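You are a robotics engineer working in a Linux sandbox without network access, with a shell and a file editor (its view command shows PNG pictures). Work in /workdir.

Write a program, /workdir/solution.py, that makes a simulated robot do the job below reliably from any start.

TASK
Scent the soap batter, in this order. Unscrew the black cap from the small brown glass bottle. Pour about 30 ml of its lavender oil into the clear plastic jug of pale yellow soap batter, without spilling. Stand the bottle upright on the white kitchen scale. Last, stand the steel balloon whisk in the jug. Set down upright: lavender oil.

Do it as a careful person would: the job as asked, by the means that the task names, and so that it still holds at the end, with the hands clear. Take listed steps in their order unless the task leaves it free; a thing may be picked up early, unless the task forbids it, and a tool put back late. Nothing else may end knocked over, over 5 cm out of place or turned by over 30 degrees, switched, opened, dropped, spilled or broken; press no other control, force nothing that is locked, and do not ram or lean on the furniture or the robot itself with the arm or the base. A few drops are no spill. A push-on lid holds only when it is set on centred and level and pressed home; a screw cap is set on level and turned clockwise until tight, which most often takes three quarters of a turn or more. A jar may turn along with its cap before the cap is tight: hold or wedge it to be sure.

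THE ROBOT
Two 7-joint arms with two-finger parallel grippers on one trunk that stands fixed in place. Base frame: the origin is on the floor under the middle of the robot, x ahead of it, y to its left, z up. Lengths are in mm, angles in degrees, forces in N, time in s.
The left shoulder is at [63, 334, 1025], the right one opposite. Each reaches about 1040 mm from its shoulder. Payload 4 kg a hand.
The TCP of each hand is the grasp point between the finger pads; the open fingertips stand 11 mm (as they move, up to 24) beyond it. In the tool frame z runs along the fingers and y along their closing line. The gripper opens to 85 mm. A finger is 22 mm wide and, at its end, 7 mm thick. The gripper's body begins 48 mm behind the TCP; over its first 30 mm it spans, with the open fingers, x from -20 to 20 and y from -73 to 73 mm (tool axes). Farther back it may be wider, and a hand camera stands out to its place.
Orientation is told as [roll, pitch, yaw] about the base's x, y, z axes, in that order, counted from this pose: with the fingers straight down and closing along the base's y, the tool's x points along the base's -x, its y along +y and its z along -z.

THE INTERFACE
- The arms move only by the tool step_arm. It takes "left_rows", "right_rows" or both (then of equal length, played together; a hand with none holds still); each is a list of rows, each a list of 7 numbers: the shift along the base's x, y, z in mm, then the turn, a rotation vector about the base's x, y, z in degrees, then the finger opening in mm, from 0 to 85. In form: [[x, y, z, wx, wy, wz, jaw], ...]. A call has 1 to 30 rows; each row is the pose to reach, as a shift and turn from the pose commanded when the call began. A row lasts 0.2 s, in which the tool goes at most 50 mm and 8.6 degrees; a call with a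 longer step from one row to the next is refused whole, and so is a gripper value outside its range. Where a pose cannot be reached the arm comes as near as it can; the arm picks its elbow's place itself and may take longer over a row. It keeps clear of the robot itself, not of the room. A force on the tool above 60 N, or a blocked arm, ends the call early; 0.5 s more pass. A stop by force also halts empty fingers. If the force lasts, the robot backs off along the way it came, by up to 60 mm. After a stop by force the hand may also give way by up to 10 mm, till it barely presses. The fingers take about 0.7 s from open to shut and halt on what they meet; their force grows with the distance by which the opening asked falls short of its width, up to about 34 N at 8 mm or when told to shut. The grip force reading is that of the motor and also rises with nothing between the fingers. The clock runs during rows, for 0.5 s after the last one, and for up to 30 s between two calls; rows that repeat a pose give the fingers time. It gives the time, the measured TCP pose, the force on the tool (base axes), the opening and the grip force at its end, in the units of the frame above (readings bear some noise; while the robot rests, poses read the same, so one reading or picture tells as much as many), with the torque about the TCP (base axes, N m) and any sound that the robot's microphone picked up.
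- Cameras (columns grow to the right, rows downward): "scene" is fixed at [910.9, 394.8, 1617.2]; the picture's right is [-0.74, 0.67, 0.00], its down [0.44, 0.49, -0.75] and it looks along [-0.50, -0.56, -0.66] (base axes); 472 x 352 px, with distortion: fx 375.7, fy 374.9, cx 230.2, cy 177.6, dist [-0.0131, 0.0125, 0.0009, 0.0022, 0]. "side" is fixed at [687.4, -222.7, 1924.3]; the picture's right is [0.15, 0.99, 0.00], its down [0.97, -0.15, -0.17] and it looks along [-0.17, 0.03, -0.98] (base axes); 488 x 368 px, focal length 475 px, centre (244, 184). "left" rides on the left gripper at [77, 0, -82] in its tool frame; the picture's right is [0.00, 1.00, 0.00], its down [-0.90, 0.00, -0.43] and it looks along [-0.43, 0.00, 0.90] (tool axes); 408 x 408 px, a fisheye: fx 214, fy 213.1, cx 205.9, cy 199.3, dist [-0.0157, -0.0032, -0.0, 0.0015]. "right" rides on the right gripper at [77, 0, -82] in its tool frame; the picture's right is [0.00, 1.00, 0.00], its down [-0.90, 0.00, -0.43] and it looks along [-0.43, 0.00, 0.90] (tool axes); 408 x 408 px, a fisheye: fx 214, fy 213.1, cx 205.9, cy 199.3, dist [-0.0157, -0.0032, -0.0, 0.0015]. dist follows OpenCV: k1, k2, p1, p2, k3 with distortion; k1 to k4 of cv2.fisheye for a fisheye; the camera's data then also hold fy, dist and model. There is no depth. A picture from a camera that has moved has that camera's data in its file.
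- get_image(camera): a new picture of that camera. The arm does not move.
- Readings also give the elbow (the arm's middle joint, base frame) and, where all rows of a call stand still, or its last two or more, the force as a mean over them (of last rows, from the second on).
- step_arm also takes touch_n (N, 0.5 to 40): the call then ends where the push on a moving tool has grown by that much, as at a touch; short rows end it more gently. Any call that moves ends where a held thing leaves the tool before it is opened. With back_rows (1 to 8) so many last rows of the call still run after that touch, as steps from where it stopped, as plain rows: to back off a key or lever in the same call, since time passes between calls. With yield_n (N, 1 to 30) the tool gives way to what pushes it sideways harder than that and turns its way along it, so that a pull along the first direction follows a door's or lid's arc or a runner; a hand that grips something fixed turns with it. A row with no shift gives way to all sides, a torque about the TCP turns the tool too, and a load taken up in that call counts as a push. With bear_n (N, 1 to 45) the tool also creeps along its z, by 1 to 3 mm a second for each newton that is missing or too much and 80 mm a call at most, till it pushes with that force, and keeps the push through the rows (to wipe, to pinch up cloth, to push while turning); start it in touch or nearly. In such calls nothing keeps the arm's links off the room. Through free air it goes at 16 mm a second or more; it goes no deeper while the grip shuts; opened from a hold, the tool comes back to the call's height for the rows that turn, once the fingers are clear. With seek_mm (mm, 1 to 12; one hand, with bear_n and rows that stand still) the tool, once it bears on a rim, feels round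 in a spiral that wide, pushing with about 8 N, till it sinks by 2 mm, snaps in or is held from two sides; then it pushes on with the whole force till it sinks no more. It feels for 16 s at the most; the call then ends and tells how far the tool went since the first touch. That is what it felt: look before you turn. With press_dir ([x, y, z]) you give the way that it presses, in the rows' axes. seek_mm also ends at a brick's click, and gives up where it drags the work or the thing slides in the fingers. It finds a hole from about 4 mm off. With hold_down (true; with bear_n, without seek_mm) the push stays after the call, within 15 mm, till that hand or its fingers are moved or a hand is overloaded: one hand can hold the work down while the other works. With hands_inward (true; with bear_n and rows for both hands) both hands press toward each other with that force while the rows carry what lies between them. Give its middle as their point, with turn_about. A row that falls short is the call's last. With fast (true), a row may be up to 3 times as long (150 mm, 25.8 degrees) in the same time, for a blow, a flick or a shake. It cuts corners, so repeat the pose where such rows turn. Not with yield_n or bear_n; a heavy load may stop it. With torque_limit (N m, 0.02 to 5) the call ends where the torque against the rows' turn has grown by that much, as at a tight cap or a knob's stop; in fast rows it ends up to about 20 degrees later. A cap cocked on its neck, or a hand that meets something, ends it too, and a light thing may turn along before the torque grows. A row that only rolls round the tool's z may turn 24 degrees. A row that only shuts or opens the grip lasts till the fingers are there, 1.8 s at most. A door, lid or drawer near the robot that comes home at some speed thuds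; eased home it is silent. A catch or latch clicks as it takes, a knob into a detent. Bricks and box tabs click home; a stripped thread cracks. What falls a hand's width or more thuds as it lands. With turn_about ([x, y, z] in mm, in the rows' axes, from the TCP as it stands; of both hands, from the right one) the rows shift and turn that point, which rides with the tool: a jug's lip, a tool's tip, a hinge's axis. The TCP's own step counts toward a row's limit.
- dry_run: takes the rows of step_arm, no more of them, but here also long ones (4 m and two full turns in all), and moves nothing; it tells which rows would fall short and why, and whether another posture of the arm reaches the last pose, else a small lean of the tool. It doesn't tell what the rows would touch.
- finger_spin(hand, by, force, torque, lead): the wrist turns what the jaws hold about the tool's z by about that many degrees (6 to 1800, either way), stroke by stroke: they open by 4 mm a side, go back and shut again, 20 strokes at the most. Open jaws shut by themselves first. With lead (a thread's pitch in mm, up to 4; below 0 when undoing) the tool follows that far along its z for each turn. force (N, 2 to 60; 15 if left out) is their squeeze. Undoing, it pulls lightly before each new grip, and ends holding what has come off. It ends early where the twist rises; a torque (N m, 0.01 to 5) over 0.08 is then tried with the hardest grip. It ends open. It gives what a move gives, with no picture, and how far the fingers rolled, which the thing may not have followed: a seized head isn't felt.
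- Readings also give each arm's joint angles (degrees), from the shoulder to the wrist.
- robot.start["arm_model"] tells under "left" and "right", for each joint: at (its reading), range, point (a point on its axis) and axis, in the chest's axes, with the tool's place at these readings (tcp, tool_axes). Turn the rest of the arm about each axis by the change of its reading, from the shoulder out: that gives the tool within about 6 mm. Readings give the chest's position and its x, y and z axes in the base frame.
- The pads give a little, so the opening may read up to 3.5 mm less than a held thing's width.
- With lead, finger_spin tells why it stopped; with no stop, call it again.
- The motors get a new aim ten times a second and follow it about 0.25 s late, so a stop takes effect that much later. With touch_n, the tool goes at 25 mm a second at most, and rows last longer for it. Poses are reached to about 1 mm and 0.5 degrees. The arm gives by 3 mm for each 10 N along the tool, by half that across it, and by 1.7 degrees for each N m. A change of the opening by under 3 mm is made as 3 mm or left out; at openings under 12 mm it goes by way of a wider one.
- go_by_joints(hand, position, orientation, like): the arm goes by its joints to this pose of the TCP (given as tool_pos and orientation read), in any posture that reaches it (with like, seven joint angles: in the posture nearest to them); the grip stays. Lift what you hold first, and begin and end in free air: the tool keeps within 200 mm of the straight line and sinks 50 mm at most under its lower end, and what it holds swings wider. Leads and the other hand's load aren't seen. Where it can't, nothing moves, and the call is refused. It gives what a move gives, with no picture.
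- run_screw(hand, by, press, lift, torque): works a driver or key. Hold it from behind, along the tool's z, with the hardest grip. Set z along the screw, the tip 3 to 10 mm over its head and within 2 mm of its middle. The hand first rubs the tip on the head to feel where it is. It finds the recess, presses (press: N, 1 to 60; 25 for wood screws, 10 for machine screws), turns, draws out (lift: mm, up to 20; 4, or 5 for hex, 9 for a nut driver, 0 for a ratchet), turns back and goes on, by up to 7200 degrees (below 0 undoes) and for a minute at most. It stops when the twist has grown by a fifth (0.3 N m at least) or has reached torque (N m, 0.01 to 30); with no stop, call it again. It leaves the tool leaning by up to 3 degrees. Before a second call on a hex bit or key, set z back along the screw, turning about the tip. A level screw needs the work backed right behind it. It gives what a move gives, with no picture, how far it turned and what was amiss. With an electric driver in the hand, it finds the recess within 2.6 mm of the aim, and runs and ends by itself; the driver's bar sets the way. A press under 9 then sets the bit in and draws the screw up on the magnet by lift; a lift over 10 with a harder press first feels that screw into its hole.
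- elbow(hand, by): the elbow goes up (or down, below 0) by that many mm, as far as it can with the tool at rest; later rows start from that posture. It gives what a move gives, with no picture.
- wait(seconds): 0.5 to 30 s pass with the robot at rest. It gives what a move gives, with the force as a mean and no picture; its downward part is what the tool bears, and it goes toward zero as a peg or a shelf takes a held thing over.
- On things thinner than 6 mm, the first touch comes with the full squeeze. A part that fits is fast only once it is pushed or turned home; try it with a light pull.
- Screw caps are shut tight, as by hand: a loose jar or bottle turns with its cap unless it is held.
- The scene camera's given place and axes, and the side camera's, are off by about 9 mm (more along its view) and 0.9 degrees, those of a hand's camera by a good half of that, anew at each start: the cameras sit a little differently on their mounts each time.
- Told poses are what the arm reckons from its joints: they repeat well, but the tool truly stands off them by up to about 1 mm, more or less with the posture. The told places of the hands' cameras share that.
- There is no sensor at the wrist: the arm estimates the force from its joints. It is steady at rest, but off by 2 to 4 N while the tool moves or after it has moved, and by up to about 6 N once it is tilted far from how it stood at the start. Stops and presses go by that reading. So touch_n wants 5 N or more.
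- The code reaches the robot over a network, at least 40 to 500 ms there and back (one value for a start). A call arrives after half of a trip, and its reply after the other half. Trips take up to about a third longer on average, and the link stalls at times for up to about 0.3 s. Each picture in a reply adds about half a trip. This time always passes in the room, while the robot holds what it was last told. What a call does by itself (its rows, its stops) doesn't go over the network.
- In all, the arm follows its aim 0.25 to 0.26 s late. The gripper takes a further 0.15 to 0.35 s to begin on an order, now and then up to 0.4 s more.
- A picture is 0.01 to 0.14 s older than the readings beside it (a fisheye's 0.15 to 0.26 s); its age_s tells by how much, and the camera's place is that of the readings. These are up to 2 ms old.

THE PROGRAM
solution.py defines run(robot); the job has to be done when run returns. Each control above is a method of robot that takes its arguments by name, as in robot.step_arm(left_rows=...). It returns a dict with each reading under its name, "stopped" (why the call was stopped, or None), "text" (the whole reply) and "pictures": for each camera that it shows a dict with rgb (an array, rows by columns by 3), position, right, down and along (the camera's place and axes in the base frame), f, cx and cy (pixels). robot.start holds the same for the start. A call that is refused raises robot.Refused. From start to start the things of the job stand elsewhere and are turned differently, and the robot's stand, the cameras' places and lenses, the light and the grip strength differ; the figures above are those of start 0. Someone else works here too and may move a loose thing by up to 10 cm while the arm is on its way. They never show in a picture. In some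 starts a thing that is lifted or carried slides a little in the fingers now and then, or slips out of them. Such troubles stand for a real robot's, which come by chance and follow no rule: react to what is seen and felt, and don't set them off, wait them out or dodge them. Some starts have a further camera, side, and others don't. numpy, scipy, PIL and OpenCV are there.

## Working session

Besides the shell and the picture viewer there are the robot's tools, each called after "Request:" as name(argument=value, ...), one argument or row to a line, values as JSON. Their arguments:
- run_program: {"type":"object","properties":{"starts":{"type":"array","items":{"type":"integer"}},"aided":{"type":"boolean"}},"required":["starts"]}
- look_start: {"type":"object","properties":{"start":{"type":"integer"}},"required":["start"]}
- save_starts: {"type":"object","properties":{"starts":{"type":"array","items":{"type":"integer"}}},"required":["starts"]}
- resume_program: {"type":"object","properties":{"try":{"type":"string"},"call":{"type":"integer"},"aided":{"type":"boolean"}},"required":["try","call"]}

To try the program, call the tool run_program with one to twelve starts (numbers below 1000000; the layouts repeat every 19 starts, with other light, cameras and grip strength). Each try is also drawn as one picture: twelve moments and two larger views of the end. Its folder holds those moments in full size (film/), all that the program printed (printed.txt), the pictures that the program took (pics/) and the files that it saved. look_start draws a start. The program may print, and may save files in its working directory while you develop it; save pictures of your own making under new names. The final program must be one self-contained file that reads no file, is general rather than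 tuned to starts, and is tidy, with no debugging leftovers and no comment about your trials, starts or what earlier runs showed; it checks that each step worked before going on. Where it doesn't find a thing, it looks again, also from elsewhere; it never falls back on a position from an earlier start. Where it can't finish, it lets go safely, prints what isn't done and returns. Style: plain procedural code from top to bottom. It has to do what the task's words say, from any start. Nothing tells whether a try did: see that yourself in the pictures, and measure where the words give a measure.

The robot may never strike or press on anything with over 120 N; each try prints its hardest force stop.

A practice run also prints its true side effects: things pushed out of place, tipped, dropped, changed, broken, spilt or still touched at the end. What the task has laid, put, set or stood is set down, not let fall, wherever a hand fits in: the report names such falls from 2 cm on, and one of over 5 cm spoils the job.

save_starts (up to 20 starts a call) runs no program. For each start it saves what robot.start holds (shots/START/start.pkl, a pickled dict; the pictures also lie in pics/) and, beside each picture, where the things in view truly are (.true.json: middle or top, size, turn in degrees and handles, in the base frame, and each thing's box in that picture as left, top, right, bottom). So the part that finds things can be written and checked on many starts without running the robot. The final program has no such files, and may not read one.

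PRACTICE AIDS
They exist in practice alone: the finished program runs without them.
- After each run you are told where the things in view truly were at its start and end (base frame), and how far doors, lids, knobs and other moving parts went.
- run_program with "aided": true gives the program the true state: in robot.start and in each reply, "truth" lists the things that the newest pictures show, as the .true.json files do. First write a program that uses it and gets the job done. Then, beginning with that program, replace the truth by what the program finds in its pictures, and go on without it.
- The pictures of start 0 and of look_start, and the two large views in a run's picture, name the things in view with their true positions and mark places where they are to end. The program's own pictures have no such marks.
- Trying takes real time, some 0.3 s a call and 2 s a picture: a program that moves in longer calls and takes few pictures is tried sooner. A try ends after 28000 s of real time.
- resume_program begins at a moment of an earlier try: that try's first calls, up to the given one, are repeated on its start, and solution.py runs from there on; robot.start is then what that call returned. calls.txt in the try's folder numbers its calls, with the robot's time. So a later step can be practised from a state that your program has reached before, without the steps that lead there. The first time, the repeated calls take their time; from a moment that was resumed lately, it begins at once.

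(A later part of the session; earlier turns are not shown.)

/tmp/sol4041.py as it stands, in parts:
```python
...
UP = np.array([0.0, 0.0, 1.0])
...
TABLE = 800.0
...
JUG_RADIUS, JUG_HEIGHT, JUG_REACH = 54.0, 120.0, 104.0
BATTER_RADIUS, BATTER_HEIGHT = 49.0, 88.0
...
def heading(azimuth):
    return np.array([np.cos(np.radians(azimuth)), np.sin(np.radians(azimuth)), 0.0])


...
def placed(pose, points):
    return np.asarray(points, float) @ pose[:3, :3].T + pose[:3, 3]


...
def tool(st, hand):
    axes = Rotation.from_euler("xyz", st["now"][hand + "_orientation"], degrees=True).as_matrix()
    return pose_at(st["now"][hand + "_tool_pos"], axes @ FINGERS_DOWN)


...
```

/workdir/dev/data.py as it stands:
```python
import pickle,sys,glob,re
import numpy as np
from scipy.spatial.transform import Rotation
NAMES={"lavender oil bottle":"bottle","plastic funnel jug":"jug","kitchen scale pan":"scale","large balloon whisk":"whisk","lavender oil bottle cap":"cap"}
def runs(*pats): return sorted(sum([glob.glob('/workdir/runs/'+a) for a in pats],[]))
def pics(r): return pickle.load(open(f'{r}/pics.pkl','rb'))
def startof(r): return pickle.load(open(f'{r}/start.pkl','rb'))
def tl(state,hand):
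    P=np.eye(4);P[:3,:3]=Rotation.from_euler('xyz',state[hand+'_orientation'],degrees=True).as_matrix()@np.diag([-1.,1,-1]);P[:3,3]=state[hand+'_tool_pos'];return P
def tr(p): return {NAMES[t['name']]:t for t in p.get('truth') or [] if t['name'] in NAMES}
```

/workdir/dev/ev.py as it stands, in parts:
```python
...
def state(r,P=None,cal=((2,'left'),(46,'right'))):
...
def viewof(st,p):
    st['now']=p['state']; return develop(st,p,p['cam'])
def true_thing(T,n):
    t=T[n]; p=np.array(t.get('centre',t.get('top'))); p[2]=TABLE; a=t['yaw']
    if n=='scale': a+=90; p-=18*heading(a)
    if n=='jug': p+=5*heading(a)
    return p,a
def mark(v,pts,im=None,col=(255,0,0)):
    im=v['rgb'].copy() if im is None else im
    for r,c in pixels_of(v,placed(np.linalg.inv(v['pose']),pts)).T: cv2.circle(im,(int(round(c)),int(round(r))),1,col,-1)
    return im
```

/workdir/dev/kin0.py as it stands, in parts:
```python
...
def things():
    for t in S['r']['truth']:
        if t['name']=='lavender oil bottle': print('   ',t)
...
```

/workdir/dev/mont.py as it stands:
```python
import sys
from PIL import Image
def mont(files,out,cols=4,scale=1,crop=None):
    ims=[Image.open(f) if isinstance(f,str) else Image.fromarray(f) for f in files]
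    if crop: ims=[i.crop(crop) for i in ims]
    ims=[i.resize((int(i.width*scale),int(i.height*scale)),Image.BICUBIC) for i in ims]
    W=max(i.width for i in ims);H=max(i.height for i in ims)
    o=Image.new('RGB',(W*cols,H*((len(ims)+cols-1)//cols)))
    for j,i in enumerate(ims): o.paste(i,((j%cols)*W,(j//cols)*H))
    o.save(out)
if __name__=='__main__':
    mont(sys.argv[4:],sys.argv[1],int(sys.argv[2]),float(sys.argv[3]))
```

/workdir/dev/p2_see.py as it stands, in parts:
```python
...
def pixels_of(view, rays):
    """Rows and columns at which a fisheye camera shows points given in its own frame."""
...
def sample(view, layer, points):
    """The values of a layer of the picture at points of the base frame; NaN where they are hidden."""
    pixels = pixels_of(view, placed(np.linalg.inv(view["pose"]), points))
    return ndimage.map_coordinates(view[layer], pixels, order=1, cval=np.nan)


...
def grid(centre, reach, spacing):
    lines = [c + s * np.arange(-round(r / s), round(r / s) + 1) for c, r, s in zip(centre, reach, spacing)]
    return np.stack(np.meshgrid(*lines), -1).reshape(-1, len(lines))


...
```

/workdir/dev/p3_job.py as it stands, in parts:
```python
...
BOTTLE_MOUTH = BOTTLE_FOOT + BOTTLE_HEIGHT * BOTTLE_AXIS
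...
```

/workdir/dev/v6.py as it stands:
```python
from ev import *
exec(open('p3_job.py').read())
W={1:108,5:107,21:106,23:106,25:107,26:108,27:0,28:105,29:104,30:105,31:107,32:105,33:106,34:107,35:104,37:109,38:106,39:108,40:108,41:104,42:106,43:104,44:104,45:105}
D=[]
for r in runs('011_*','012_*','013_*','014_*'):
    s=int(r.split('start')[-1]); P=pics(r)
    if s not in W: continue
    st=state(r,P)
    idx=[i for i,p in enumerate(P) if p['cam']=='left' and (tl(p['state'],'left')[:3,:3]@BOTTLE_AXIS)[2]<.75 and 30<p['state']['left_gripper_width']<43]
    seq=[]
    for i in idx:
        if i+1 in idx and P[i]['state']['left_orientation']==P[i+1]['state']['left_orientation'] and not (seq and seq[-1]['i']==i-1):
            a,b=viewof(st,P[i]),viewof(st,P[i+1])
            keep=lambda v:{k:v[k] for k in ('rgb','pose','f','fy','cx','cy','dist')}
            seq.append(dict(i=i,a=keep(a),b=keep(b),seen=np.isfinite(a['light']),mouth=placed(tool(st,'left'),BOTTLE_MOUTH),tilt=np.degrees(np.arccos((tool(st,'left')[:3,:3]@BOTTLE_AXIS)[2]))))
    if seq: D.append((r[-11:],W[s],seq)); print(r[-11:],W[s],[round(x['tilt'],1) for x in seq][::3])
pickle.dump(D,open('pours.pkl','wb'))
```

Request:
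run_program(
  starts=[36,44,45,46,47,48,49,50,53,57],
  aided=true,
)

```text
start 36: the program ran to its end; ended at 450 s after 254 calls; force stops 0; side effects: none; picture: runs/015_start36/film.png
truly, at the start (base frame, mm): lavender oil bottle middle [524.0, -97.0, 842.0], turned 132.0 degrees; plastic funnel jug middle [459.0, -334.0, 860.0], turned -20.0 degrees; kitchen scale pan top [498.0, 130.0, 818.0], turned -90.0 degrees; large balloon whisk middle [679.0, -112.0, 817.0], turned -19.0 degrees; kitchen scale tare button middle [394.0, 75.0, 819.0], slid to -0.0 (shut 0.0, open 2.0); kitchen scale middle [480.0, 130.0, 809.0], turned -90.0 degrees; lavender oil bottle cap middle [524.0, -97.0, 880.0], turned 132.0 degrees; steel measuring tablespoon middle [642.0, 89.0, 804.0], turned -82.0 degrees; alcohol spray bottle trigger middle [810.0, 180.0, 980.0], turned to -0.0 degrees (shut 0.0, open 20.0); alcohol spray bottle middle [810.0, 150.0, 912.0], turned -90.0 degrees
truly, at the end (base frame, mm): lavender oil bottle middle [499.0, 135.0, 860.0], turned 172.0 degrees; plastic funnel jug middle [459.0, -334.0, 860.0], turned -20.0 degrees; kitchen scale pan top [498.0, 130.0, 818.0], turned -90.0 degrees; large balloon whisk middle [469.0, -315.0, 891.0], turned -93.0 degrees; kitchen scale tare button middle [394.0, 75.0, 819.0], slid to -0.0 (shut 0.0, open 2.0); kitchen scale middle [480.0, 130.0, 809.0], turned -90.0 degrees; steel measuring tablespoon middle [642.0, 89.0, 804.0], turned -82.0 degrees; lavender oil bottle cap middle [685.0, -228.0, 808.0], turned 102.0 degrees; alcohol spray bottle trigger middle [810.0, 180.0, 980.0], turned to -0.0 degrees (shut 0.0, open 20.0); alcohol spray bottle middle [810.0,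 150.0, 912.0], turned -90.0 degrees
truly, parts that move: kitchen scale tare button slides from 0 (shut) to 2 (open) mm: -0 at the start, -0 to -0 on the way, -0 at the end; alcohol spray bottle trigger turns from 0 (shut) to 20 (open) degrees: -0 at the start, -0 to -0 on the way, -0 at the end; turbo button slides from 0 (shut) to 2 (open) mm: -0 at the start, -0 to -0 on the way, -0 at the end; blend button slides from 0 (shut) to 2 (open) mm: -0 at the start, -0 to -0 on the way, -0 at the end
Done, with about 30 ml of oil poured.
flow -9 -2 -9 -9 -9 -9 -9 -9 -9 -9 -9 -9 -9 8 5 9 9 9 9 9 9 9 9 9 to 90.0

start 44: the program ran to its end; ended at 551 s after 271 calls; force stops 0; side effects: none; picture: runs/015_start44/film.png
truly, at the start (base frame, mm): lavender oil bottle middle [521.0, -143.0, 842.0], turned 81.0 degrees; plastic funnel jug middle [457.0, -327.0, 860.0], turned -71.0 degrees; kitchen scale pan top [498.0, 180.0, 818.0], turned -90.0 degrees; large balloon whisk middle [775.0, -210.0, 817.0], turned 96.0 degrees; kitchen scale tare button middle [394.0, 125.0, 819.0], slid to -0.0 (shut 0.0, open 2.0); lavender oil bottle cap middle [521.0, -143.0, 880.0], turned 81.0 degrees; kitchen scale middle [480.0, 180.0, 809.0], turned -90.0 degrees
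truly, at the end (base frame, mm): lavender oil bottle middle [497.0, 187.0, 860.0], turned 101.0 degrees; plastic funnel jug middle [457.0, -327.0, 860.0], turned -71.0 degrees; kitchen scale pan top [498.0, 180.0, 818.0], turned -90.0 degrees; large balloon whisk middle [458.0, -356.0, 893.0], turned 84.0 degrees; kitchen scale tare button middle [394.0, 125.0, 819.0], slid to -0.0 (shut 0.0, open 2.0); lavender oil bottle cap middle [657.0, -223.0, 808.0], turned 52.0 degrees; kitchen scale middle [480.0, 180.0, 809.0], turned -90.0 degrees; steel measuring tablespoon middle [642.0, 139.0, 804.0], turned -82.0 degrees; alcohol spray bottle middle [810.0, 200.0, 912.0], turned -90.0 degrees
truly, parts that move: kitchen scale tare button slides from 0 (shut) to 2 (open) mm: -0 at the start, -0 to -0 on the way, -0 at the end; alcohol spray bottle trigger turns from 0 (shut) to 20 (open) degrees: -0 at the start, -0 to -0 on the way, -0 at the end; turbo button slides from 0 (shut) to 2 (open) mm: -0 at the start, -0 to -0 on the way, -0 at the end; blend button slides from 0 (shut) to 2 (open) mm: -0 at the start, -0 to -0 on the way, -0 at the end; mixing disc turns from 0 (shut) to 360 (open) degrees: 0 at the start, 0 to 0 on the way, 0 at the end
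Done, with about 30 ml of oil poured.
flow -9 -9 -9 -9 -9 -9 -9 -9 -9 -9 -9 -9 -9 -9 5 6 -3 8 4 2 9 9 9 9 9 to 91.75

start 45: the program ran to its end; ended at 511 s after 268 calls; force stops 0; side effects: none; picture: runs/015_start45/film.png
truly, at the start (base frame, mm): lavender oil bottle middle [570.0, 3.0, 842.0], turned 37.0 degrees; plastic funnel jug middle [395.0, -403.0, 860.0], turned -79.0 degrees; kitchen scale pan top [498.0, 130.0, 818.0], turned -90.0 degrees; large balloon whisk middle [851.0, -381.0, 817.0], turned -97.0 degrees; kitchen scale tare button middle [394.0, 75.0, 819.0], slid to -0.0 (shut 0.0, open 2.0); lavender oil bottle cap middle [570.0, 3.0, 880.0], turned 37.0 degrees; kitchen scale middle [480.0, 130.0, 809.0], turned -90.0 degrees
truly, at the end (base frame, mm): lavender oil bottle middle [499.0, 137.0, 860.0], turned 33.0 degrees; plastic funnel jug middle [395.0, -403.0, 860.0], turned -79.0 degrees; kitchen scale pan top [498.0, 130.0, 818.0], turned -90.0 degrees; large balloon whisk middle [399.0, -431.0, 893.0], turned 98.0 degrees; kitchen scale tare button middle [394.0, 75.0, 819.0], slid to -0.0 (shut 0.0, open 2.0); kitchen scale middle [480.0, 130.0, 809.0], turned -90.0 degrees; steel measuring tablespoon middle [642.0, 89.0, 804.0], turned -82.0 degrees; lavender oil bottle cap middle [646.0, -89.0, 808.0], turned 6.0 degrees
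truly, parts that move: kitchen scale tare button slides from 0 (shut) to 2 (open) mm: -0 at the start, -0 to -0 on the way, -0 at the end; alcohol spray bottle trigger turns from 0 (shut) to 20 (open) degrees: -0 at the start, -0 to -0 on the way, -0 at the end; mixing disc turns from 0 (shut) to 360 (open) degrees: 0 at the start, 0 to 0 on the way, 0 at the end; turbo button slides from 0 (shut) to 2 (open) mm: -0 at the start, -0 to -0 on the way, -0 at the end; blend button slides from 0 (shut) to 2 (open) mm: -0 at the start, -0 to -0 on the way, -0 at the end
Done, with about 30 ml of oil poured.
flow -9 -9 -9 -9 -9 -9 -9 -9 -9 -9 -9 -9 -9 9 9 9 9 9 9 9 9 9 9 9 to 90.0

start 46: the program ran to its end; ended at 447 s after 264 calls; force stops 0; side effects: none; picture: runs/015_start46/film.png
truly, at the start (base frame, mm): lavender oil bottle middle [348.0, 35.0, 842.0], turned -4.0 degrees; plastic funnel jug middle [457.0, -378.0, 860.0], turned -16.0 degrees; kitchen scale pan top [498.0, 180.0, 818.0], turned -90.0 degrees; large balloon whisk middle [727.0, -246.0, 817.0], turned -166.0 degrees; lavender oil bottle cap middle [348.0, 35.0, 880.0], turned -4.0 degrees; kitchen scale tare button middle [394.0, 125.0, 819.0], slid to -0.0 (shut 0.0, open 2.0); kitchen scale middle [480.0, 180.0, 809.0], turned -90.0 degrees; steel measuring tablespoon middle [642.0, 139.0, 804.0], turned -82.0 degrees; alcohol spray bottle trigger middle [810.0, 230.0, 980.0], turned to -0.0 degrees (shut 0.0, open 20.0); alcohol spray bottle middle [810.0, 200.0, 912.0], turned -90.0 degrees
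truly, at the end (base frame, mm): lavender oil bottle middle [496.0, 183.0, 860.0], turned 26.0 degrees; plastic funnel jug middle [457.0, -378.0, 860.0], turned -16.0 degrees; kitchen scale pan top [498.0, 180.0, 818.0], turned -90.0 degrees; large balloon whisk middle [480.0, -366.0, 892.0], turned -143.0 degrees; lavender oil bottle cap middle [451.0, -89.0, 807.0], turned -34.0 degrees; steel measuring tablespoon middle [642.0, 139.0, 804.0], turned -82.0 degrees; kitchen scale middle [480.0, 180.0, 809.0], turned -90.0 degrees
truly, parts that move: kitchen scale tare button slides from 0 (shut) to 2 (open) mm: -0 at the start, -0 to -0 on the way, -0 at the end; alcohol spray bottle trigger turns from 0 (shut) to 20 (open) degrees: -0 at the start, -0 to -0 on the way, -0 at the end; turbo button slides from 0 (shut) to 2 (open) mm: -0 at the start, -0 to -0 on the way, -0 at the end; blend button slides from 0 (shut) to 2 (open) mm: -0 at the start, -0 to -0 on the way, -0 at the end; mixing disc turns from 0 (shut) to 360 (open) degrees: -0 at the start, -0 to -0 on the way, -0 at the end
Done, with about 30 ml of oil poured.
flow -9 -9 -9 -9 -9 -9 -9 -9 -9 -9 -9 -9 -9 -9 4 9 9 9 9 9 9 9 9 9 9 to 91.75

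start 47: the program ran to its end; ended at 431 s after 265 calls; force stops 0; side effects: none; picture: runs/015_start47/film.png
truly, at the start (base frame, mm): lavender oil bottle middle [623.0, -58.0, 842.0], turned 111.0 degrees; plastic funnel jug middle [452.0, -29.0, 860.0], turned -124.0 degrees; kitchen scale pan top [548.0, 180.0, 818.0], turned -90.0 degrees; large balloon whisk middle [820.0, -192.0, 817.0], turned 90.0 degrees; kitchen scale tare button middle [444.0, 125.0, 819.0], slid to -0.0 (shut 0.0, open 2.0); kitchen scale middle [530.0, 180.0, 809.0], turned -90.0 degrees; lavender oil bottle cap middle [623.0, -58.0, 880.0], turned 111.0 degrees; steel measuring tablespoon middle [692.0, 139.0, 804.0], turned -82.0 degrees
truly, at the end (base frame, mm): lavender oil bottle middle [548.0, 187.0, 860.0], turned 122.0 degrees; plastic funnel jug middle [452.0, -29.0, 860.0], turned -124.0 degrees; kitchen scale pan top [548.0, 180.0, 818.0], turned -90.0 degrees; large balloon whisk middle [433.0, -17.0, 893.0], turned -42.0 degrees; kitchen scale tare button middle [444.0, 125.0, 819.0], slid to -0.0 (shut 0.0, open 2.0); kitchen scale middle [530.0, 180.0, 809.0], turned -90.0 degrees; lavender oil bottle cap middle [504.0, -229.0, 807.0], turned 81.0 degrees; steel measuring tablespoon middle [692.0, 139.0, 804.0], turned -82.0 degrees; alcohol spray bottle trigger middle [860.0, 231.0, 980.0], turned to -0.0 degrees (shut 0.0, open 20.0)
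truly, parts that move: kitchen scale tare button slides from 0 (shut) to 2 (open) mm: -0 at the start, -0 to -0 on the way, -0 at the end; alcohol spray bottle trigger turns from 0 (shut) to 20 (open) degrees: -0 at the start, -0 to -0 on the way, -0 at the end; turbo button slides from 0 (shut) to 2 (open) mm: -0 at the start, -0 to -0 on the way, -0 at the end; blend button slides from 0 (shut) to 2 (open) mm: -0 at the start, -0 to -0 on the way, -0 at the end; mixing disc turns from 0 (shut) to 360 (open) degrees: 0 at the start, 0 to 0 on the way, 0 at the end
Done, with about 30 ml of oil poured.
flow -9 -9 9 7 -9 -2 -9 -8 -4 -9 -9 -9 -9 5 9 9 9 9 9 9 9 9 9 9 to 90.0

start 48: the program ran to its end; ended at 370 s after 230 calls; force stops 0; side effects: lavender oil tipped; spilled 26 ml or g; lavender oil was dropped, not set down; something was spilt; lavender oil bottle was let fall 13 cm into its place; picture: runs/015_start48/film.png
truly, at the start (base frame, mm): lavender oil bottle middle [422.0, -68.0, 842.0], turned -73.0 degrees; plastic funnel jug middle [416.0, -200.0, 860.0], turned 24.0 degrees; kitchen scale pan top [498.0, 180.0, 818.0], turned -90.0 degrees; large balloon whisk middle [783.0, -103.0, 817.0], turned -85.0 degrees; lavender oil bottle cap middle [422.0, -68.0, 880.0], turned -73.0 degrees; kitchen scale tare button middle [394.0, 125.0, 819.0], slid to -0.0 (shut 0.0, open 2.0); kitchen scale middle [480.0, 180.0, 809.0], turned -90.0 degrees
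truly, at the end (base frame, mm): lavender oil bottle middle [387.0, -32.0, 820.0], turned -146.0 degrees; plastic funnel jug middle [416.0, -200.0, 860.0], turned 24.0 degrees; kitchen scale pan top [498.0, 180.0, 818.0], turned -90.0 degrees; large balloon whisk middle [783.0, -103.0, 817.0], turned -85.0 degrees; kitchen scale tare button middle [394.0, 125.0, 819.0], slid to -0.0 (shut 0.0, open 2.0); kitchen scale middle [480.0, 180.0, 809.0], turned -90.0 degrees; steel measuring tablespoon middle [642.0, 139.0, 804.0], turned -82.0 degrees; lavender oil bottle cap middle [579.0, -96.0, 807.0], turned -56.0 degrees; alcohol spray bottle trigger middle [810.0, 230.0, 980.0], turned to -0.0 degrees (shut 0.0, open 20.0); alcohol spray bottle middle [810.0, 200.0, 912.0], turned -90.0 degrees
truly, parts that move: kitchen scale tare button slides from 0 (shut) to 2 (open) mm: -0 at the start, -0 to -0 on the way, -0 at the end; alcohol spray bottle trigger turns from 0 (shut) to 20 (open) degrees: -0 at the start, -0 to -0 on the way, -0 at the end; turbo button slides from 0 (shut) to 2 (open) mm: -0 at the start, -0 to -0 on the way, -0 at the end; blend button slides from 0 (shut) to 2 (open) mm: -0 at the start, -0 to -0 on the way, -0 at the end
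NOTE 188.6 pour_oil/stand_bottle_on_scale/bring_bottle_over/carry_bottle/move/step ['heard: thud', 'stopped in row 16 (left hand): the held thing left the tool; the commanded pose is now the measured one']
Trouble in 'pour the oil': stopped in row 16 (left hand): the held thing left the tool; the commanded pose is now the measured one
Trouble in 'pour the oil': the bottle is not seen where it was
Trouble in 'pour the oil': the bottle is not seen where it was
Trouble in 'pour the oil': the bottle is not seen where it was
Trouble in 'pour the oil': the bottle is not seen where it was
Trouble in 'pour the oil': the bottle is not seen where it was
Trouble in 'pour the oil': the bottle is not seen where it was
Trouble in 'pour the oil': the bottle is not seen where it was
Not done: pour the oil; stand the bottle on the scale; stand the whisk in the jug
flow  to 48.0

start 49: the program ran to its end; ended at 468 s after 271 calls; force stops 0; side effects: none; picture: runs/015_start49/film.png
truly, at the start (base frame, mm): lavender oil bottle middle [549.0, -87.0, 842.0], turned -42.0 degrees; plastic funnel jug middle [429.0, -420.0, 860.0], turned -172.0 degrees; kitchen scale pan top [498.0, 130.0, 818.0], turned -90.0 degrees; large balloon whisk middle [712.0, -174.0, 817.0], turned 82.0 degrees; lavender oil bottle cap middle [549.0, -87.0, 880.0], turned -42.0 degrees; kitchen scale tare button middle [394.0, 75.0, 819.0], slid to -0.0 (shut 0.0, open 2.0); kitchen scale middle [480.0, 130.0, 809.0], turned -90.0 degrees; steel measuring tablespoon middle [642.0, 89.0, 804.0], turned -82.0 degrees; alcohol spray bottle trigger middle [810.0, 180.0, 980.0], turned to -0.0 degrees (shut 0.0, open 20.0)
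truly, at the end (base frame, mm): lavender oil bottle middle [497.0, 137.0, 860.0], turned -62.0 degrees; plastic funnel jug middle [429.0, -420.0, 860.0], turned -172.0 degrees; kitchen scale pan top [498.0, 130.0, 818.0], turned -90.0 degrees; large balloon whisk middle [416.0, -443.0, 893.0], turned 74.0 degrees; lavender oil bottle cap middle [429.0, -259.0, 807.0], turned -77.0 degrees; kitchen scale tare button middle [394.0, 75.0, 819.0], slid to -0.0 (shut 0.0, open 2.0); kitchen scale middle [480.0, 130.0, 809.0], turned -90.0 degrees; steel measuring tablespoon middle [642.0, 89.0, 804.0], turned -82.0 degrees
truly, parts that move: kitchen scale tare button slides from 0 (shut) to 2 (open) mm: -0 at the start, -0 to -0 on the way, -0 at the end; alcohol spray bottle trigger turns from 0 (shut) to 20 (open) degrees: -0 at the start, -0 to -0 on the way, -0 at the end; turbo button slides from 0 (shut) to 2 (open) mm: -0 at the start, -0 to -0 on the way, -0 at the end; blend button slides from 0 (shut) to 2 (open) mm: -0 at the start, -0 to -0 on the way, -0 at the end
NOTE 242.3 pour_oil/pour_oil/carry_bottle/move/step ['stopped in row 7 (left hand): the held thing left the tool; the commanded pose is now the measured one']
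Trouble in 'pour the oil': stopped in row 7 (left hand): the held thing left the tool; the commanded pose is now the measured one
Done, with about 30 ml of oil poured.
flow -9 -9 -9 -9 -9 -9 -9 -9 -9 -9 -9 -9 -9 9 9 9 9 9 9 9 9 9 9 9 to 90.0

start 50: the program ran to its end; ended at 407 s after 245 calls; force stops 0; side effects: none; picture: runs/015_start50/film.png
truly, at the start (base frame, mm): lavender oil bottle middle [521.0, -202.0, 842.0], turned -18.0 degrees; plastic funnel jug middle [491.0, -399.0, 860.0], turned 45.0 degrees; kitchen scale pan top [498.0, 180.0, 818.0], turned -90.0 degrees; large balloon whisk middle [774.0, -142.0, 817.0], turned -21.0 degrees; lavender oil bottle cap middle [521.0, -202.0, 880.0], turned -18.0 degrees; kitchen scale tare button middle [394.0, 125.0, 819.0], slid to -0.0 (shut 0.0, open 2.0); kitchen scale middle [480.0, 180.0, 809.0], turned -90.0 degrees; steel measuring tablespoon middle [642.0, 139.0, 804.0], turned -82.0 degrees
truly, at the end (base frame, mm): lavender oil bottle middle [499.0, 185.0, 860.0], turned -18.0 degrees; plastic funnel jug middle [491.0, -399.0, 860.0], turned 45.0 degrees; kitchen scale pan top [498.0, 180.0, 818.0], turned -90.0 degrees; large balloon whisk middle [503.0, -373.0, 892.0], turned -111.0 degrees; lavender oil bottle cap middle [651.0, -293.0, 808.0], turned -48.0 degrees; kitchen scale tare button middle [394.0, 125.0, 819.0], slid to -0.0 (shut 0.0, open 2.0); steel measuring tablespoon middle [642.0, 139.0, 804.0], turned -82.0 degrees; kitchen scale middle [480.0, 180.0, 809.0], turned -90.0 degrees
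truly, parts that move: kitchen scale tare button slides from 0 (shut) to 2 (open) mm: -0 at the start, -0 to -0 on the way, -0 at the end; alcohol spray bottle trigger turns from 0 (shut) to 20 (open) degrees: -0 at the start, -0 to -0 on the way, -0 at the end; turbo button slides from 0 (shut) to 2 (open) mm: -0 at the start, -0 to -0 on the way, -0 at the end; blend button slides from 0 (shut) to 2 (open) mm: -0 at the start, -0 to -0 on the way, -0 at the end; mixing disc turns from 0 (shut) to 360 (open) degrees: 0 at the start, 0 to 0 on the way, -0 at the end
Done, with about 30 ml of oil poured.
flow -9 -9 -9 -9 -9 -9 -9 -9 -9 -9 -9 -8 8 9 9 9 9 9 9 9 9 9 9 to 88.25

start 53: the program ran to its end; ended at 526 s after 250 calls; force stops 0; side effects: none; picture: runs/015_start53/film.png
truly, at the start (base frame, mm): lavender oil bottle middle [412.0, -132.0, 842.0], turned 113.0 degrees; plastic funnel jug middle [476.0, -271.0, 860.0], turned 90.0 degrees; kitchen scale pan top [498.0, 130.0, 818.0], turned -90.0 degrees; large balloon whisk middle [704.0, -218.0, 817.0], turned -105.0 degrees; kitchen scale tare button middle [394.0, 75.0, 819.0], slid to -0.0 (shut 0.0, open 2.0); lavender oil bottle cap middle [412.0, -132.0, 880.0], turned 113.0 degrees; kitchen scale middle [480.0, 130.0, 809.0], turned -90.0 degrees; steel measuring tablespoon middle [642.0, 89.0, 804.0], turned -82.0 degrees
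truly, at the end (base frame, mm): lavender oil bottle middle [498.0, 136.0, 860.0], turned 133.0 degrees; plastic funnel jug middle [476.0, -271.0, 860.0], turned 90.0 degrees; kitchen scale pan top [498.0, 130.0, 818.0], turned -90.0 degrees; large balloon whisk middle [477.0, -244.0, 891.0], turned -93.0 degrees; kitchen scale tare button middle [394.0, 75.0, 819.0], slid to -0.0 (shut 0.0, open 2.0); kitchen scale middle [480.0, 130.0, 809.0], turned -90.0 degrees; lavender oil bottle cap middle [374.0, -338.0, 807.0], turned 81.0 degrees; steel measuring tablespoon middle [642.0, 89.0, 804.0], turned -82.0 degrees; alcohol spray bottle trigger middle [810.0, 180.0, 980.0], turned to -0.0 degrees (shut 0.0, open 20.0); alcohol spray bottle middle [810.0, 150.0, 912.0], turned -90.0 degrees
truly, parts that move: kitchen scale tare button slides from 0 (shut) to 2 (open) mm: -0 at the start, -0 to -0 on the way, -0 at the end; alcohol spray bottle trigger turns from 0 (shut) to 20 (open) degrees: -0 at the start, -0 to -0 on the way, -0 at the end; turbo button slides from 0 (shut) to 2 (open) mm: -0 at the start, -0 to -0 on the way, -0 at the end; blend button slides from 0 (shut) to 2 (open) mm: -0 at the start, -0 to -0 on the way, -0 at the end
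Done, with about 30 ml of oil poured.
flow -9 -9 -9 -9 -9 -9 -9 -9 -9 -9 -9 -9 -9 -9 -9 9 9 9 9 9 9 9 9 9 9 9 to 93.5

start 57: the program ran to its end; ended at 422 s after 245 calls; force stops 0; side effects: none; picture: runs/015_start57/film.png
truly, at the start (base frame, mm): lavender oil bottle middle [614.0, -8.0, 842.0], turned -10.0 degrees; plastic funnel jug middle [536.0, -471.0, 860.0], turned 142.0 degrees; kitchen scale pan top [548.0, 130.0, 818.0], turned -90.0 degrees; large balloon whisk middle [719.0, -181.0, 817.0], turned -144.0 degrees; kitchen scale tare button middle [444.0, 75.0, 819.0], slid to -0.0 (shut 0.0, open 2.0); lavender oil bottle cap middle [614.0, -8.0, 880.0], turned -10.0 degrees; kitchen scale middle [530.0, 130.0, 809.0], turned -90.0 degrees; steel measuring tablespoon middle [692.0, 89.0, 804.0], turned -82.0 degrees
truly, at the end (base frame, mm): lavender oil bottle middle [551.0, 135.0, 860.0], turned -31.0 degrees; plastic funnel jug middle [536.0, -471.0, 860.0], turned 142.0 degrees; kitchen scale pan top [548.0, 130.0, 818.0], turned -90.0 degrees; large balloon whisk middle [540.0, -447.0, 893.0], turned -109.0 degrees; lavender oil bottle cap middle [511.0, -131.0, 807.0], turned -41.0 degrees; steel measuring tablespoon middle [692.0, 89.0, 804.0], turned -82.0 degrees; kitchen scale middle [530.0, 130.0, 809.0], turned -90.0 degrees
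truly, parts that move: kitchen scale tare button slides from 0 (shut) to 2 (open) mm: -0 at the start, -0 to -0 on the way, -0 at the end; alcohol spray bottle trigger turns from 0 (shut) to 20 (open) degrees: -0 at the start, -0 to -0 on the way, -0 at the end; turbo button slides from 0 (shut) to 2 (open) mm: -0 at the start, -0 to -0 on the way, -0 at the end; blend button slides from 0 (shut) to 2 (open) mm: -0 at the start, -0 to -0 on the way, -0 at the end; mixing disc turns from 0 (shut) to 360 (open) degrees: -0 at the start, -0 to -0 on the way, -0 at the end
Done, with about 30 ml of oil poured.
flow -9 -9 -9 -9 -9 -9 -9 -9 -9 -9 -9 -9 -9 9 9 9 9 9 9 9 9 9 9 9 to 90.0
```

```bash
cd /workdir/dev && grep -B14 -A12 "left the tool" ../runs/015_start48/log.txt | sed 's/ q \[[^]]*\]//' | cut -c1-260; grep -B3 -A10 "left the tool" ../runs/015_start49/log.txt | sed 's/ q \[[^]]*\]//' | cut -c1-200; grep "grip_bottle/set_jaw" ../runs/015_start48/log.txt | head -3 | cut -c1-150; tail -3 ../runs/015_start48/calls.txt
```

```text
160.6 unscrew_cap/turn_cap_off/step right [420.4, -66.7, 908.8] [0.2, 0.0, 109.8] F [-0.5, 2.9, -2.0] w 28.4 
161.8 unscrew_cap/turn_cap_off/move/step right [420.4, -66.8, 921.5] [0.2, 0.0, 109.8] F [1.2, 2.9, -0.2] w 28.4 
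165.1 unscrew_cap/move/step right [391.0, -113.9, 1006.2] [0.0, -0.2, 80.0] F [0.1, 3.0, 0.7] w 28.4 
  pic 14 right unscrew_cap/put_cap_down/look
      truth lavender oil bottle ([420.0, -68.0, 842.0], -74.0, 0)
      truth lavender oil bottle cap ([391.0, -116.0, 991.0], -102.0, 1)
170.1 unscrew_cap/put_cap_down/move/step right [577.1, -95.7, 838.8] [0.1, 0.0, 124.8] F [0.5, 2.3, 1.2] w 28.4 
172.6 unscrew_cap/put_cap_down/lower_until_touch/step right [577.7, -94.7, 823.5] [0.1, 0.0, 124.8] F [-0.7, 1.0, 3.1] w 28.4 ["stopped in row 9 (right hand): the force on the tool changed by as much as was asked; the commanded pose now lies on the row's line,
174.0 unscrew_cap/put_cap_down/lower_until_touch/step right [577.6, -94.8, 823.5] [0.1, 0.0, 124.8] F [-1.5, 2.3, 3.0] w 28.4 ["stopped in row 3 (right hand): the force on the tool changed by as much as was asked; the commanded pose now lies on the row's line,
175.3 unscrew_cap/put_cap_down/set_jaw/step right [577.7, -94.7, 823.5] [0.1, 0.0, 124.8] F [-1.2, 2.4, 2.7] w 45.2 
177.7 unscrew_cap/put_cap_down/rise_clear/step right [577.5, -95.0, 999.9] [0.0, 0.1, 124.8] F [0.3, 3.3, 0.5] w 45.2 
182.9 pour_oil/stand_bottle_on_scale/park/go_to_one_of/travel/follow_route right [438.2, -470.9, 1181.8] [-0.8, 29.3, 177.8] F [0.1, 1.4, 1.3] w 45.2 
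184.0 pour_oil/stand_bottle_on_scale/park/go_to_one_of/travel/follow_route right [429.6, -480.0, 1180.1] [-0.2, 30.1, 179.8] F [-0.8, 0.9, 1.8] w 45.2 
184.9 pour_oil/stand_bottle_on_scale/park/go_to_one_of/travel/move/step right [429.6, -479.9, 1180.1] [-0.3, 30.1, 179.7] F [-0.4, 1.6, 2.1] w 45.2 
188.6 pour_oil/stand_bottle_on_scale/bring_bottle_over/carry_bottle/move/step left [421.6, -61.5, 990.1] [-0.1, 64.9, 79.8] F [-1.9, 1.3, 0.0] w 0.0 ['heard: thud', 'stopped in row 16 (left hand): the held thing left the tool; the commanded pose is now the mea
189.6 let_go/set_jaw/step right [429.7, -479.9, 1180.1] [-0.3, 30.1, 179.7] F [-0.3, 1.6, 2.0] w 45.2 
191.3 let_go/set_jaw/step left [421.6, -61.5, 990.2] [0.0, 64.9, 79.9] F [-2.0, 1.3, 0.1] w 69.7 
192.6 pour_oil/stand_bottle_on_scale/find/set_jaw/step left [421.5, -61.5, 990.2] [0.0, 64.9, 79.9] F [-2.0, 1.2, 0.0] w 85.1 
195.1 pour_oil/stand_bottle_on_scale/find/look_closely/travel/follow_route left [456.2, 328.9, 978.1] [-0.1, 40.0, 100.1] F [-2.0, 0.7, 0.5] w 85.1 
196.1 pour_oil/stand_bottle_on_scale/find/look_closely/travel/move/step left [456.3, 328.8, 978.4] [-0.1, 40.0, 100.1] F [-2.2, 0.7, 0.6] w 85.1 
  pic 15 left pour_oil/stand_bottle_on_scale/find/look_closely/look
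      truth lavender oil bottle ([387.0, -32.0, 820.0], -146.0, 90)
    = best_match ('scale', 140.0, ([482.5, 178.0, 800.0], 0), 0.87)
198.9 pour_oil/stand_bottle_on_scale/grip_bottle/find/look_closely/travel/follow_route left [468.1, 69.0, 978.3] [0.1, 39.8, 71.8] F [-1.1, 1.5, -0.3] w 85.1 
199.9 pour_oil/stand_bottle_on_scale/grip_bottle/find/look_closely/travel/move/step left [468.2, 69.4, 978.4] [0.1, 39.9, 71.8] F [-1.0, 1.5, -0.4] w 85.1 
  pic 16 left pour_oil/stand_bottle_on_scale/grip_bottle/find/look_closely/look
      truth lavender oil bottle cap ([579.0, -96.0, 807.0], -56.0, 0)
    = best_match ('jug', 140.0, ([427.8, -425.0, 800.0], 192), 0.56)
239.3 pour_oil/pour_oil/park/go_to_one_of/travel/follow_route right [430.2, -480.0, 1180.1] [0.1, 30.0, -179.9] F [-3.0, -3.1, -3.1] w 85.0 
240.2 pour_oil/pour_oil/park/go_to_one_of/travel/move/step right [430.2, -480.0, 1180.1] [0.1, 30.0, -179.8] F [-3.0, -3.0, -3.2] w 85.0 
242.3 pour_oil/pour_oil/carry_bottle/move/step left [496.3, 138.3, 923.0] [0.1, 64.9, 100.0] F [1.5, 1.3, 1.3] w 11.7 ['stopped in row 7 (left hand): the held thing left the tool; the commanded pose i
243.3 let_go/set_jaw/step right [430.2, -480.0, 1180.1] [0.1, 30.0, -179.8] F [-3.1, -3.0, -3.2] w 85.0 
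245.0 let_go/set_jaw/step left [496.3, 138.3, 922.6] [0.2, 65.0, 100.1] F [1.8, 2.1, 1.6] w 71.0 
246.9 let_go/step left [486.4, 196.6, 950.7] [0.1, 65.0, 100.0] F [2.9, 0.9, 0.4] w 71.0 
248.2 let_go/rise_clear/step left [486.0, 196.6, 1000.3] [0.1, 64.9, 100.0] F [1.5, 1.4, 1.1] w 71.0 
249.6 pour_oil/pour_oil/grip_bottle/find/set_jaw/step left [486.0, 196.7, 1000.2] [0.2, 65.0, 100.0] F [1.6, 1.4, 0.9] w 85.0 
251.7 pour_oil/pour_oil/grip_bottle/find/look_closely/travel/follow_route left [490.0, 279.5, 997.8] [-0.3, 40.0, 94.8] F [1.3, 1.1, 0.0] w 85.0 
252.6 pour_oil/pour_oil/grip_bottle/find/look_closely/travel/move/step left [489.9, 279.5, 997.7] [-0.2, 40.1, 94.9] F [1.2, 1.3, 0.0] w 85.0 
  pic 22 left pour_oil/pour_oil/grip_bottle/find/look_closely/look
      truth lavender oil bottle ([496.0, 135.0, 860.0], -43.0, 0)
    = best_match ('bottle', 140.0, ([496.4, 133.1, 818.0], 0), 0.84)
84.6 unscrew_cap/grip_bottle/set_jaw/step left [340.0, -30.3, 983.1] [0.2, 25.5, 162.8] F [-0.6, 1.0, 2.2] w 70.4 q [58, 13, -7, 110, 30, 43, -68] 
100.4 unscrew_cap/grip_bottle/set_jaw/step left [422.4, -61.6, 842.0] [0.0, 64.9, 79.9] F [-2.0, 1.3, 0.2] w 46.4 q [8, 54, -11, 110, 96, -56, -19] 
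102.2 unscrew_cap/grip_bottle/set_jaw/step left [421.5, -61.4, 842.1] [0.0, 64.9, 79.9] F [-1.6, 1.5, 0.3] w 38.3 q [8, 54, -11, 110, 96, -56, -19] 
228 365.8 s step_arm
229 367.7 s step_arm
230 369.4 s step_arm
```

View /workdir/runs/015_start48/film.png

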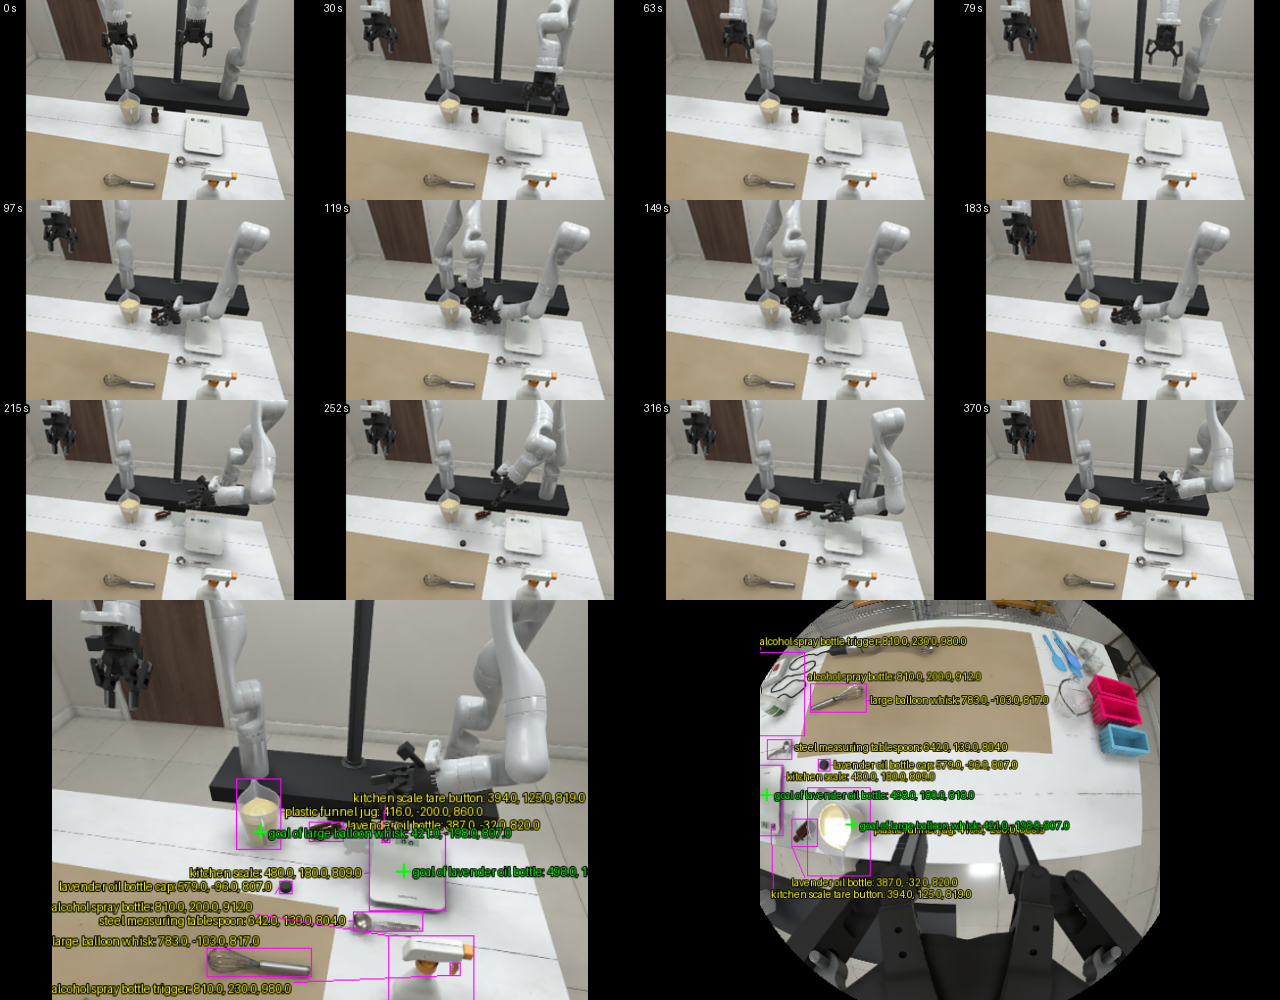

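```bash
cd /workdir/dev && cat > wt.py <<'E'
from ev import *
ims=[]
for r in runs(*sys.argv[1:]):
    P=pics(r); st=state(r,P); T=tr(P[0]); T={**tr({'truth':startof(r)['truth']}),**T}
    pl,az=true_thing(T,'scale')
    sel=[p for p in P if re.search('stand_bottle_on_scale/find/look_closely',p['tag']) and 'bottle' in tr(p) and tr(p)['bottle']['centre'][2]>850]
    for p in sel:
        v=viewof(st,p); v['g']=v['rgb'].mean(2)
        a,b=np.meshgrid(np.arange(-62,-106,-.5),np.arange(36,-36,-.5),indexing='ij')
        pts=pl+a[...,None]*heading(az)+b[...,None]*heading(az+90)+18*UP
        px=pixels_of(v,placed(np.linalg.inv(v['pose']),pts))
        im=ndimage.map_coordinates(v['g'],px,order=3); im=np.clip((im-im.min())/(np.ptp(im)+1)*255,0,255).astype(np.uint8)
        ims.append(cv2.putText(np.repeat(im[...,None],3,2),r.split('start')[-1]+(' pre' if 'pour' in p['tag'] else ' post'),(2,14),0,.5,(255,0,0),1))
mont(ims,'b.png',6,1)
E
python3 wt.py '015_*'; python3 - <<'E'
from ev import *
exec(open('p3_job.py').read())
r=runs('015_start47')[0]; P=[p for p in pics(r) if 'oil_falls' in p['tag']]; st=state(r,P); st['things']=pickle.load(open(r+'/things.pkl','rb'))
ims=[]
for k in (2,3,5):
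    a,b=viewof(st,P[2*k]),viewof(st,P[2*k+1])
    first, second = (cv2.GaussianBlur(view["rgb"] + 10.0, (0, 0), 1.0) for view in (a,b))
    change = np.abs(first - second * cv2.GaussianBlur(first, (0, 0), 6.0) / cv2.GaussianBlur(second, (0, 0), 6.0))
    edges = np.minimum(*[cv2.morphologyEx(rgb, cv2.MORPH_GRADIENT, np.ones((3, 3))) for rgb in (first, second)])
    d=np.clip(10*(change-.6*edges),0,255).astype(np.uint8)
    m=placed(tool(st,'left'),BOTTLE_MOUTH)
    ims+=[a['rgb'],b['rgb'],mark(a,grid(m-55*UP,[15,15,32],[15,15,32]),d)]
mont(ims,'a.png',3,1.1,(0,60,408,280))
E
```

```text
(no output)
```

View /workdir/dev/b.png

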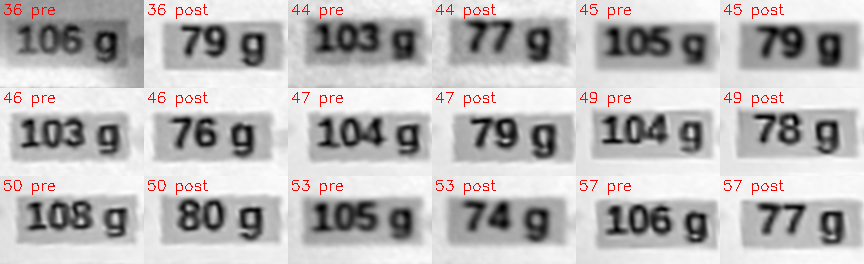

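View /workdir/dev/a.png

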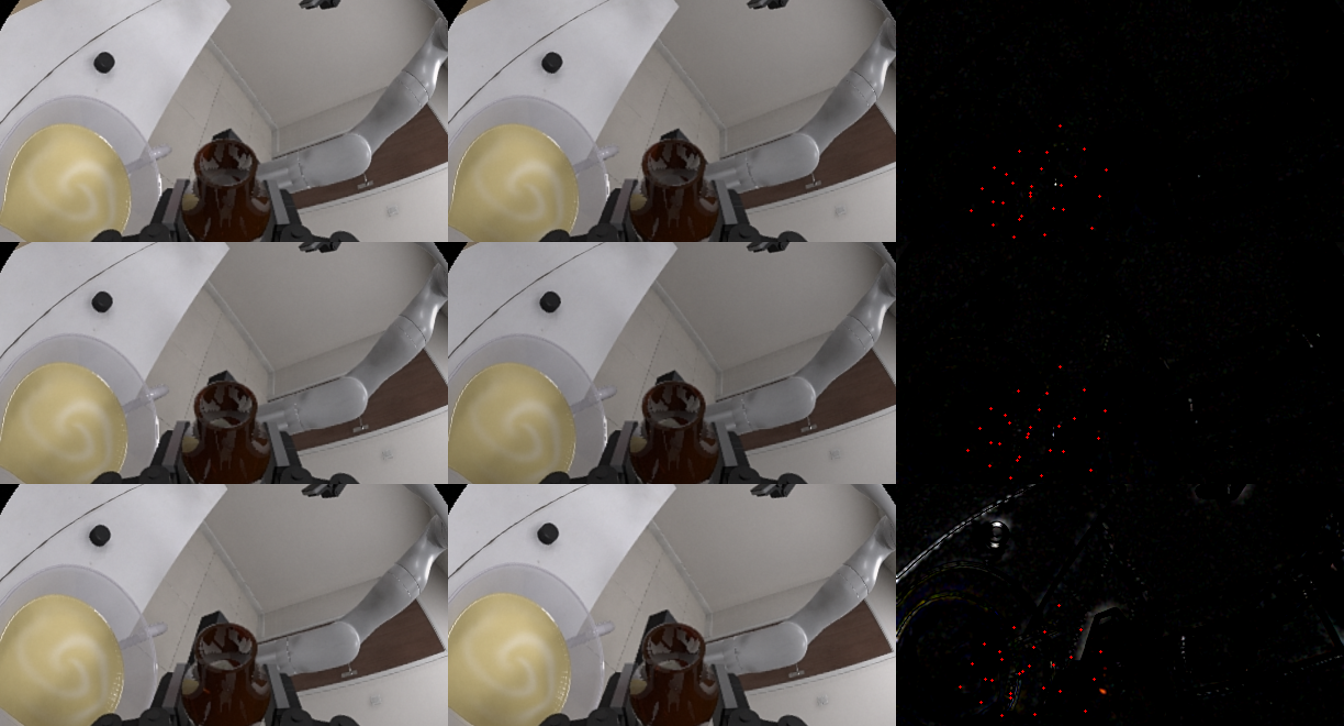

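```bash
cd /workdir/dev && sed -i "s/'013_\*','014_\*')/'013_*','014_*','015_*')/; s/45:105}/45:105,36:106,46:103,47:104,49:104,50:108,53:105,57:106}/; s/; print(r.*//" v6.py && python3 v6.py && cat > v7.py <<'E'
from ev import *
D=pickle.load(open('pours.pkl','rb'))
def stat(x):
    views=[x['a'],x['b']]
    a,b=[cv2.GaussianBlur(v['rgb']+10.0,(0,0),1.0) for v in views]
    change=np.abs(a-b*cv2.GaussianBlur(a,(0,0),6.0)/cv2.GaussianBlur(b,(0,0),6.0))
    edges=np.minimum(*[cv2.morphologyEx(s,cv2.MORPH_GRADIENT,np.ones((3,3))) for s in (a,b)])
    pts=grid(x['mouth']-55*UP,[W,W,32],[1.5,1.5,1.])
    eye=views[0]['pose'][:3,3]
    off=lambda h:np.linalg.norm((eye+(pts-eye)*((TABLE+h-eye[2])/np.minimum(pts[:,2:]-eye[2],-1))-JUG)[:,:2],axis=1)
    pts=pts[(off(BATTER_HEIGHT)>60)&(np.abs(off(JUG_HEIGHT)-JUG_RADIUS)>RIM)]
    e=(change-.6*edges).max(2)
    e=ndimage.rank_filter(e,-K,size=S) if K>1 else e
    v=dict(views[0],c=change.mean(2)+.2,e=e)
    return np.nanmax(sample(v,'e',pts))/np.nanmedian(sample(v,'c',pts))
for W,RIM,K,S,TH in eval(sys.argv[1]):
  neg,pos=[],[]
  for n,w,seq in sorted(D,key=lambda d:d[1]):
    JUG=true_thing({**tr({'truth':startof(runs('*'+n.strip('/'))[0])['truth']})},'jug')[0]
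    o=[stat(x) for x in seq]
    neg+=[s for s,x in zip(o,seq) if x['tilt']<68.5]; pos+=[s for s,x in zip(o,seq) if 75.5<x['tilt']<95]
    if len(sys.argv)>2: print(n[-10:].replace('start',''),f'{w:3d}','   '*int(round((seq[0]['tilt']-50)/2)),*[f'{min(a,99):2.0f}' for a in o])
  print((W,RIM,K,S),len(neg),np.sort(neg)[::-1][[0,1,2,4,8,16,32,200]],len(pos),np.sort(pos)[[0,1,2,4,8,16,32]])
E
python3 v7.py "[(15,-1,1,0,0),(15,6,1,0,0),(15,-1,8,7,0),(15,-1,16,9,0),(15,6,10,9,0),(19,6,10,9,0)]"
```

```text
(15, -1, 1, 0) 320 [35.5 21.8 14.8 11.6  9.5  7.6  5.6  2.9] 161 [10.3 15.  15.6 17.2 18.  21.4 25.8]
(15, 6, 1, 0) 320 [15.  11.8 11.6  9.7  7.4  6.3  4.5  2.9] 161 [11.2 12.8 14.9 16.2 18.  21.6 26. ]
(15, -1, 8, 7) 320 [10.   9.6  8.7  8.2  6.4  5.3  3.2  2. ] 161 [ 8.2 11.1 11.5 13.1 14.9 16.8 20.2]
(15, -1, 16, 9) 320 [7.9 7.7 7.  5.5 4.5 2.9 2.4 1.6] 161 [ 6.   7.3  7.5  9.3 10.9 12.8 15.9]
(15, 6, 10, 9) 320 [10.   9.6  8.4  8.   7.1  4.4  3.   2. ] 161 [ 8.8  9.7 10.4 11.5 13.3 16.4 20.5]
(19, 6, 10, 9) 320 [16.3 14.8 14.5 13.5 11.   9.   5.6  2.2] 161 [ 8.8 10.7 11.  11.6 13.5 18.8 21.9]
```

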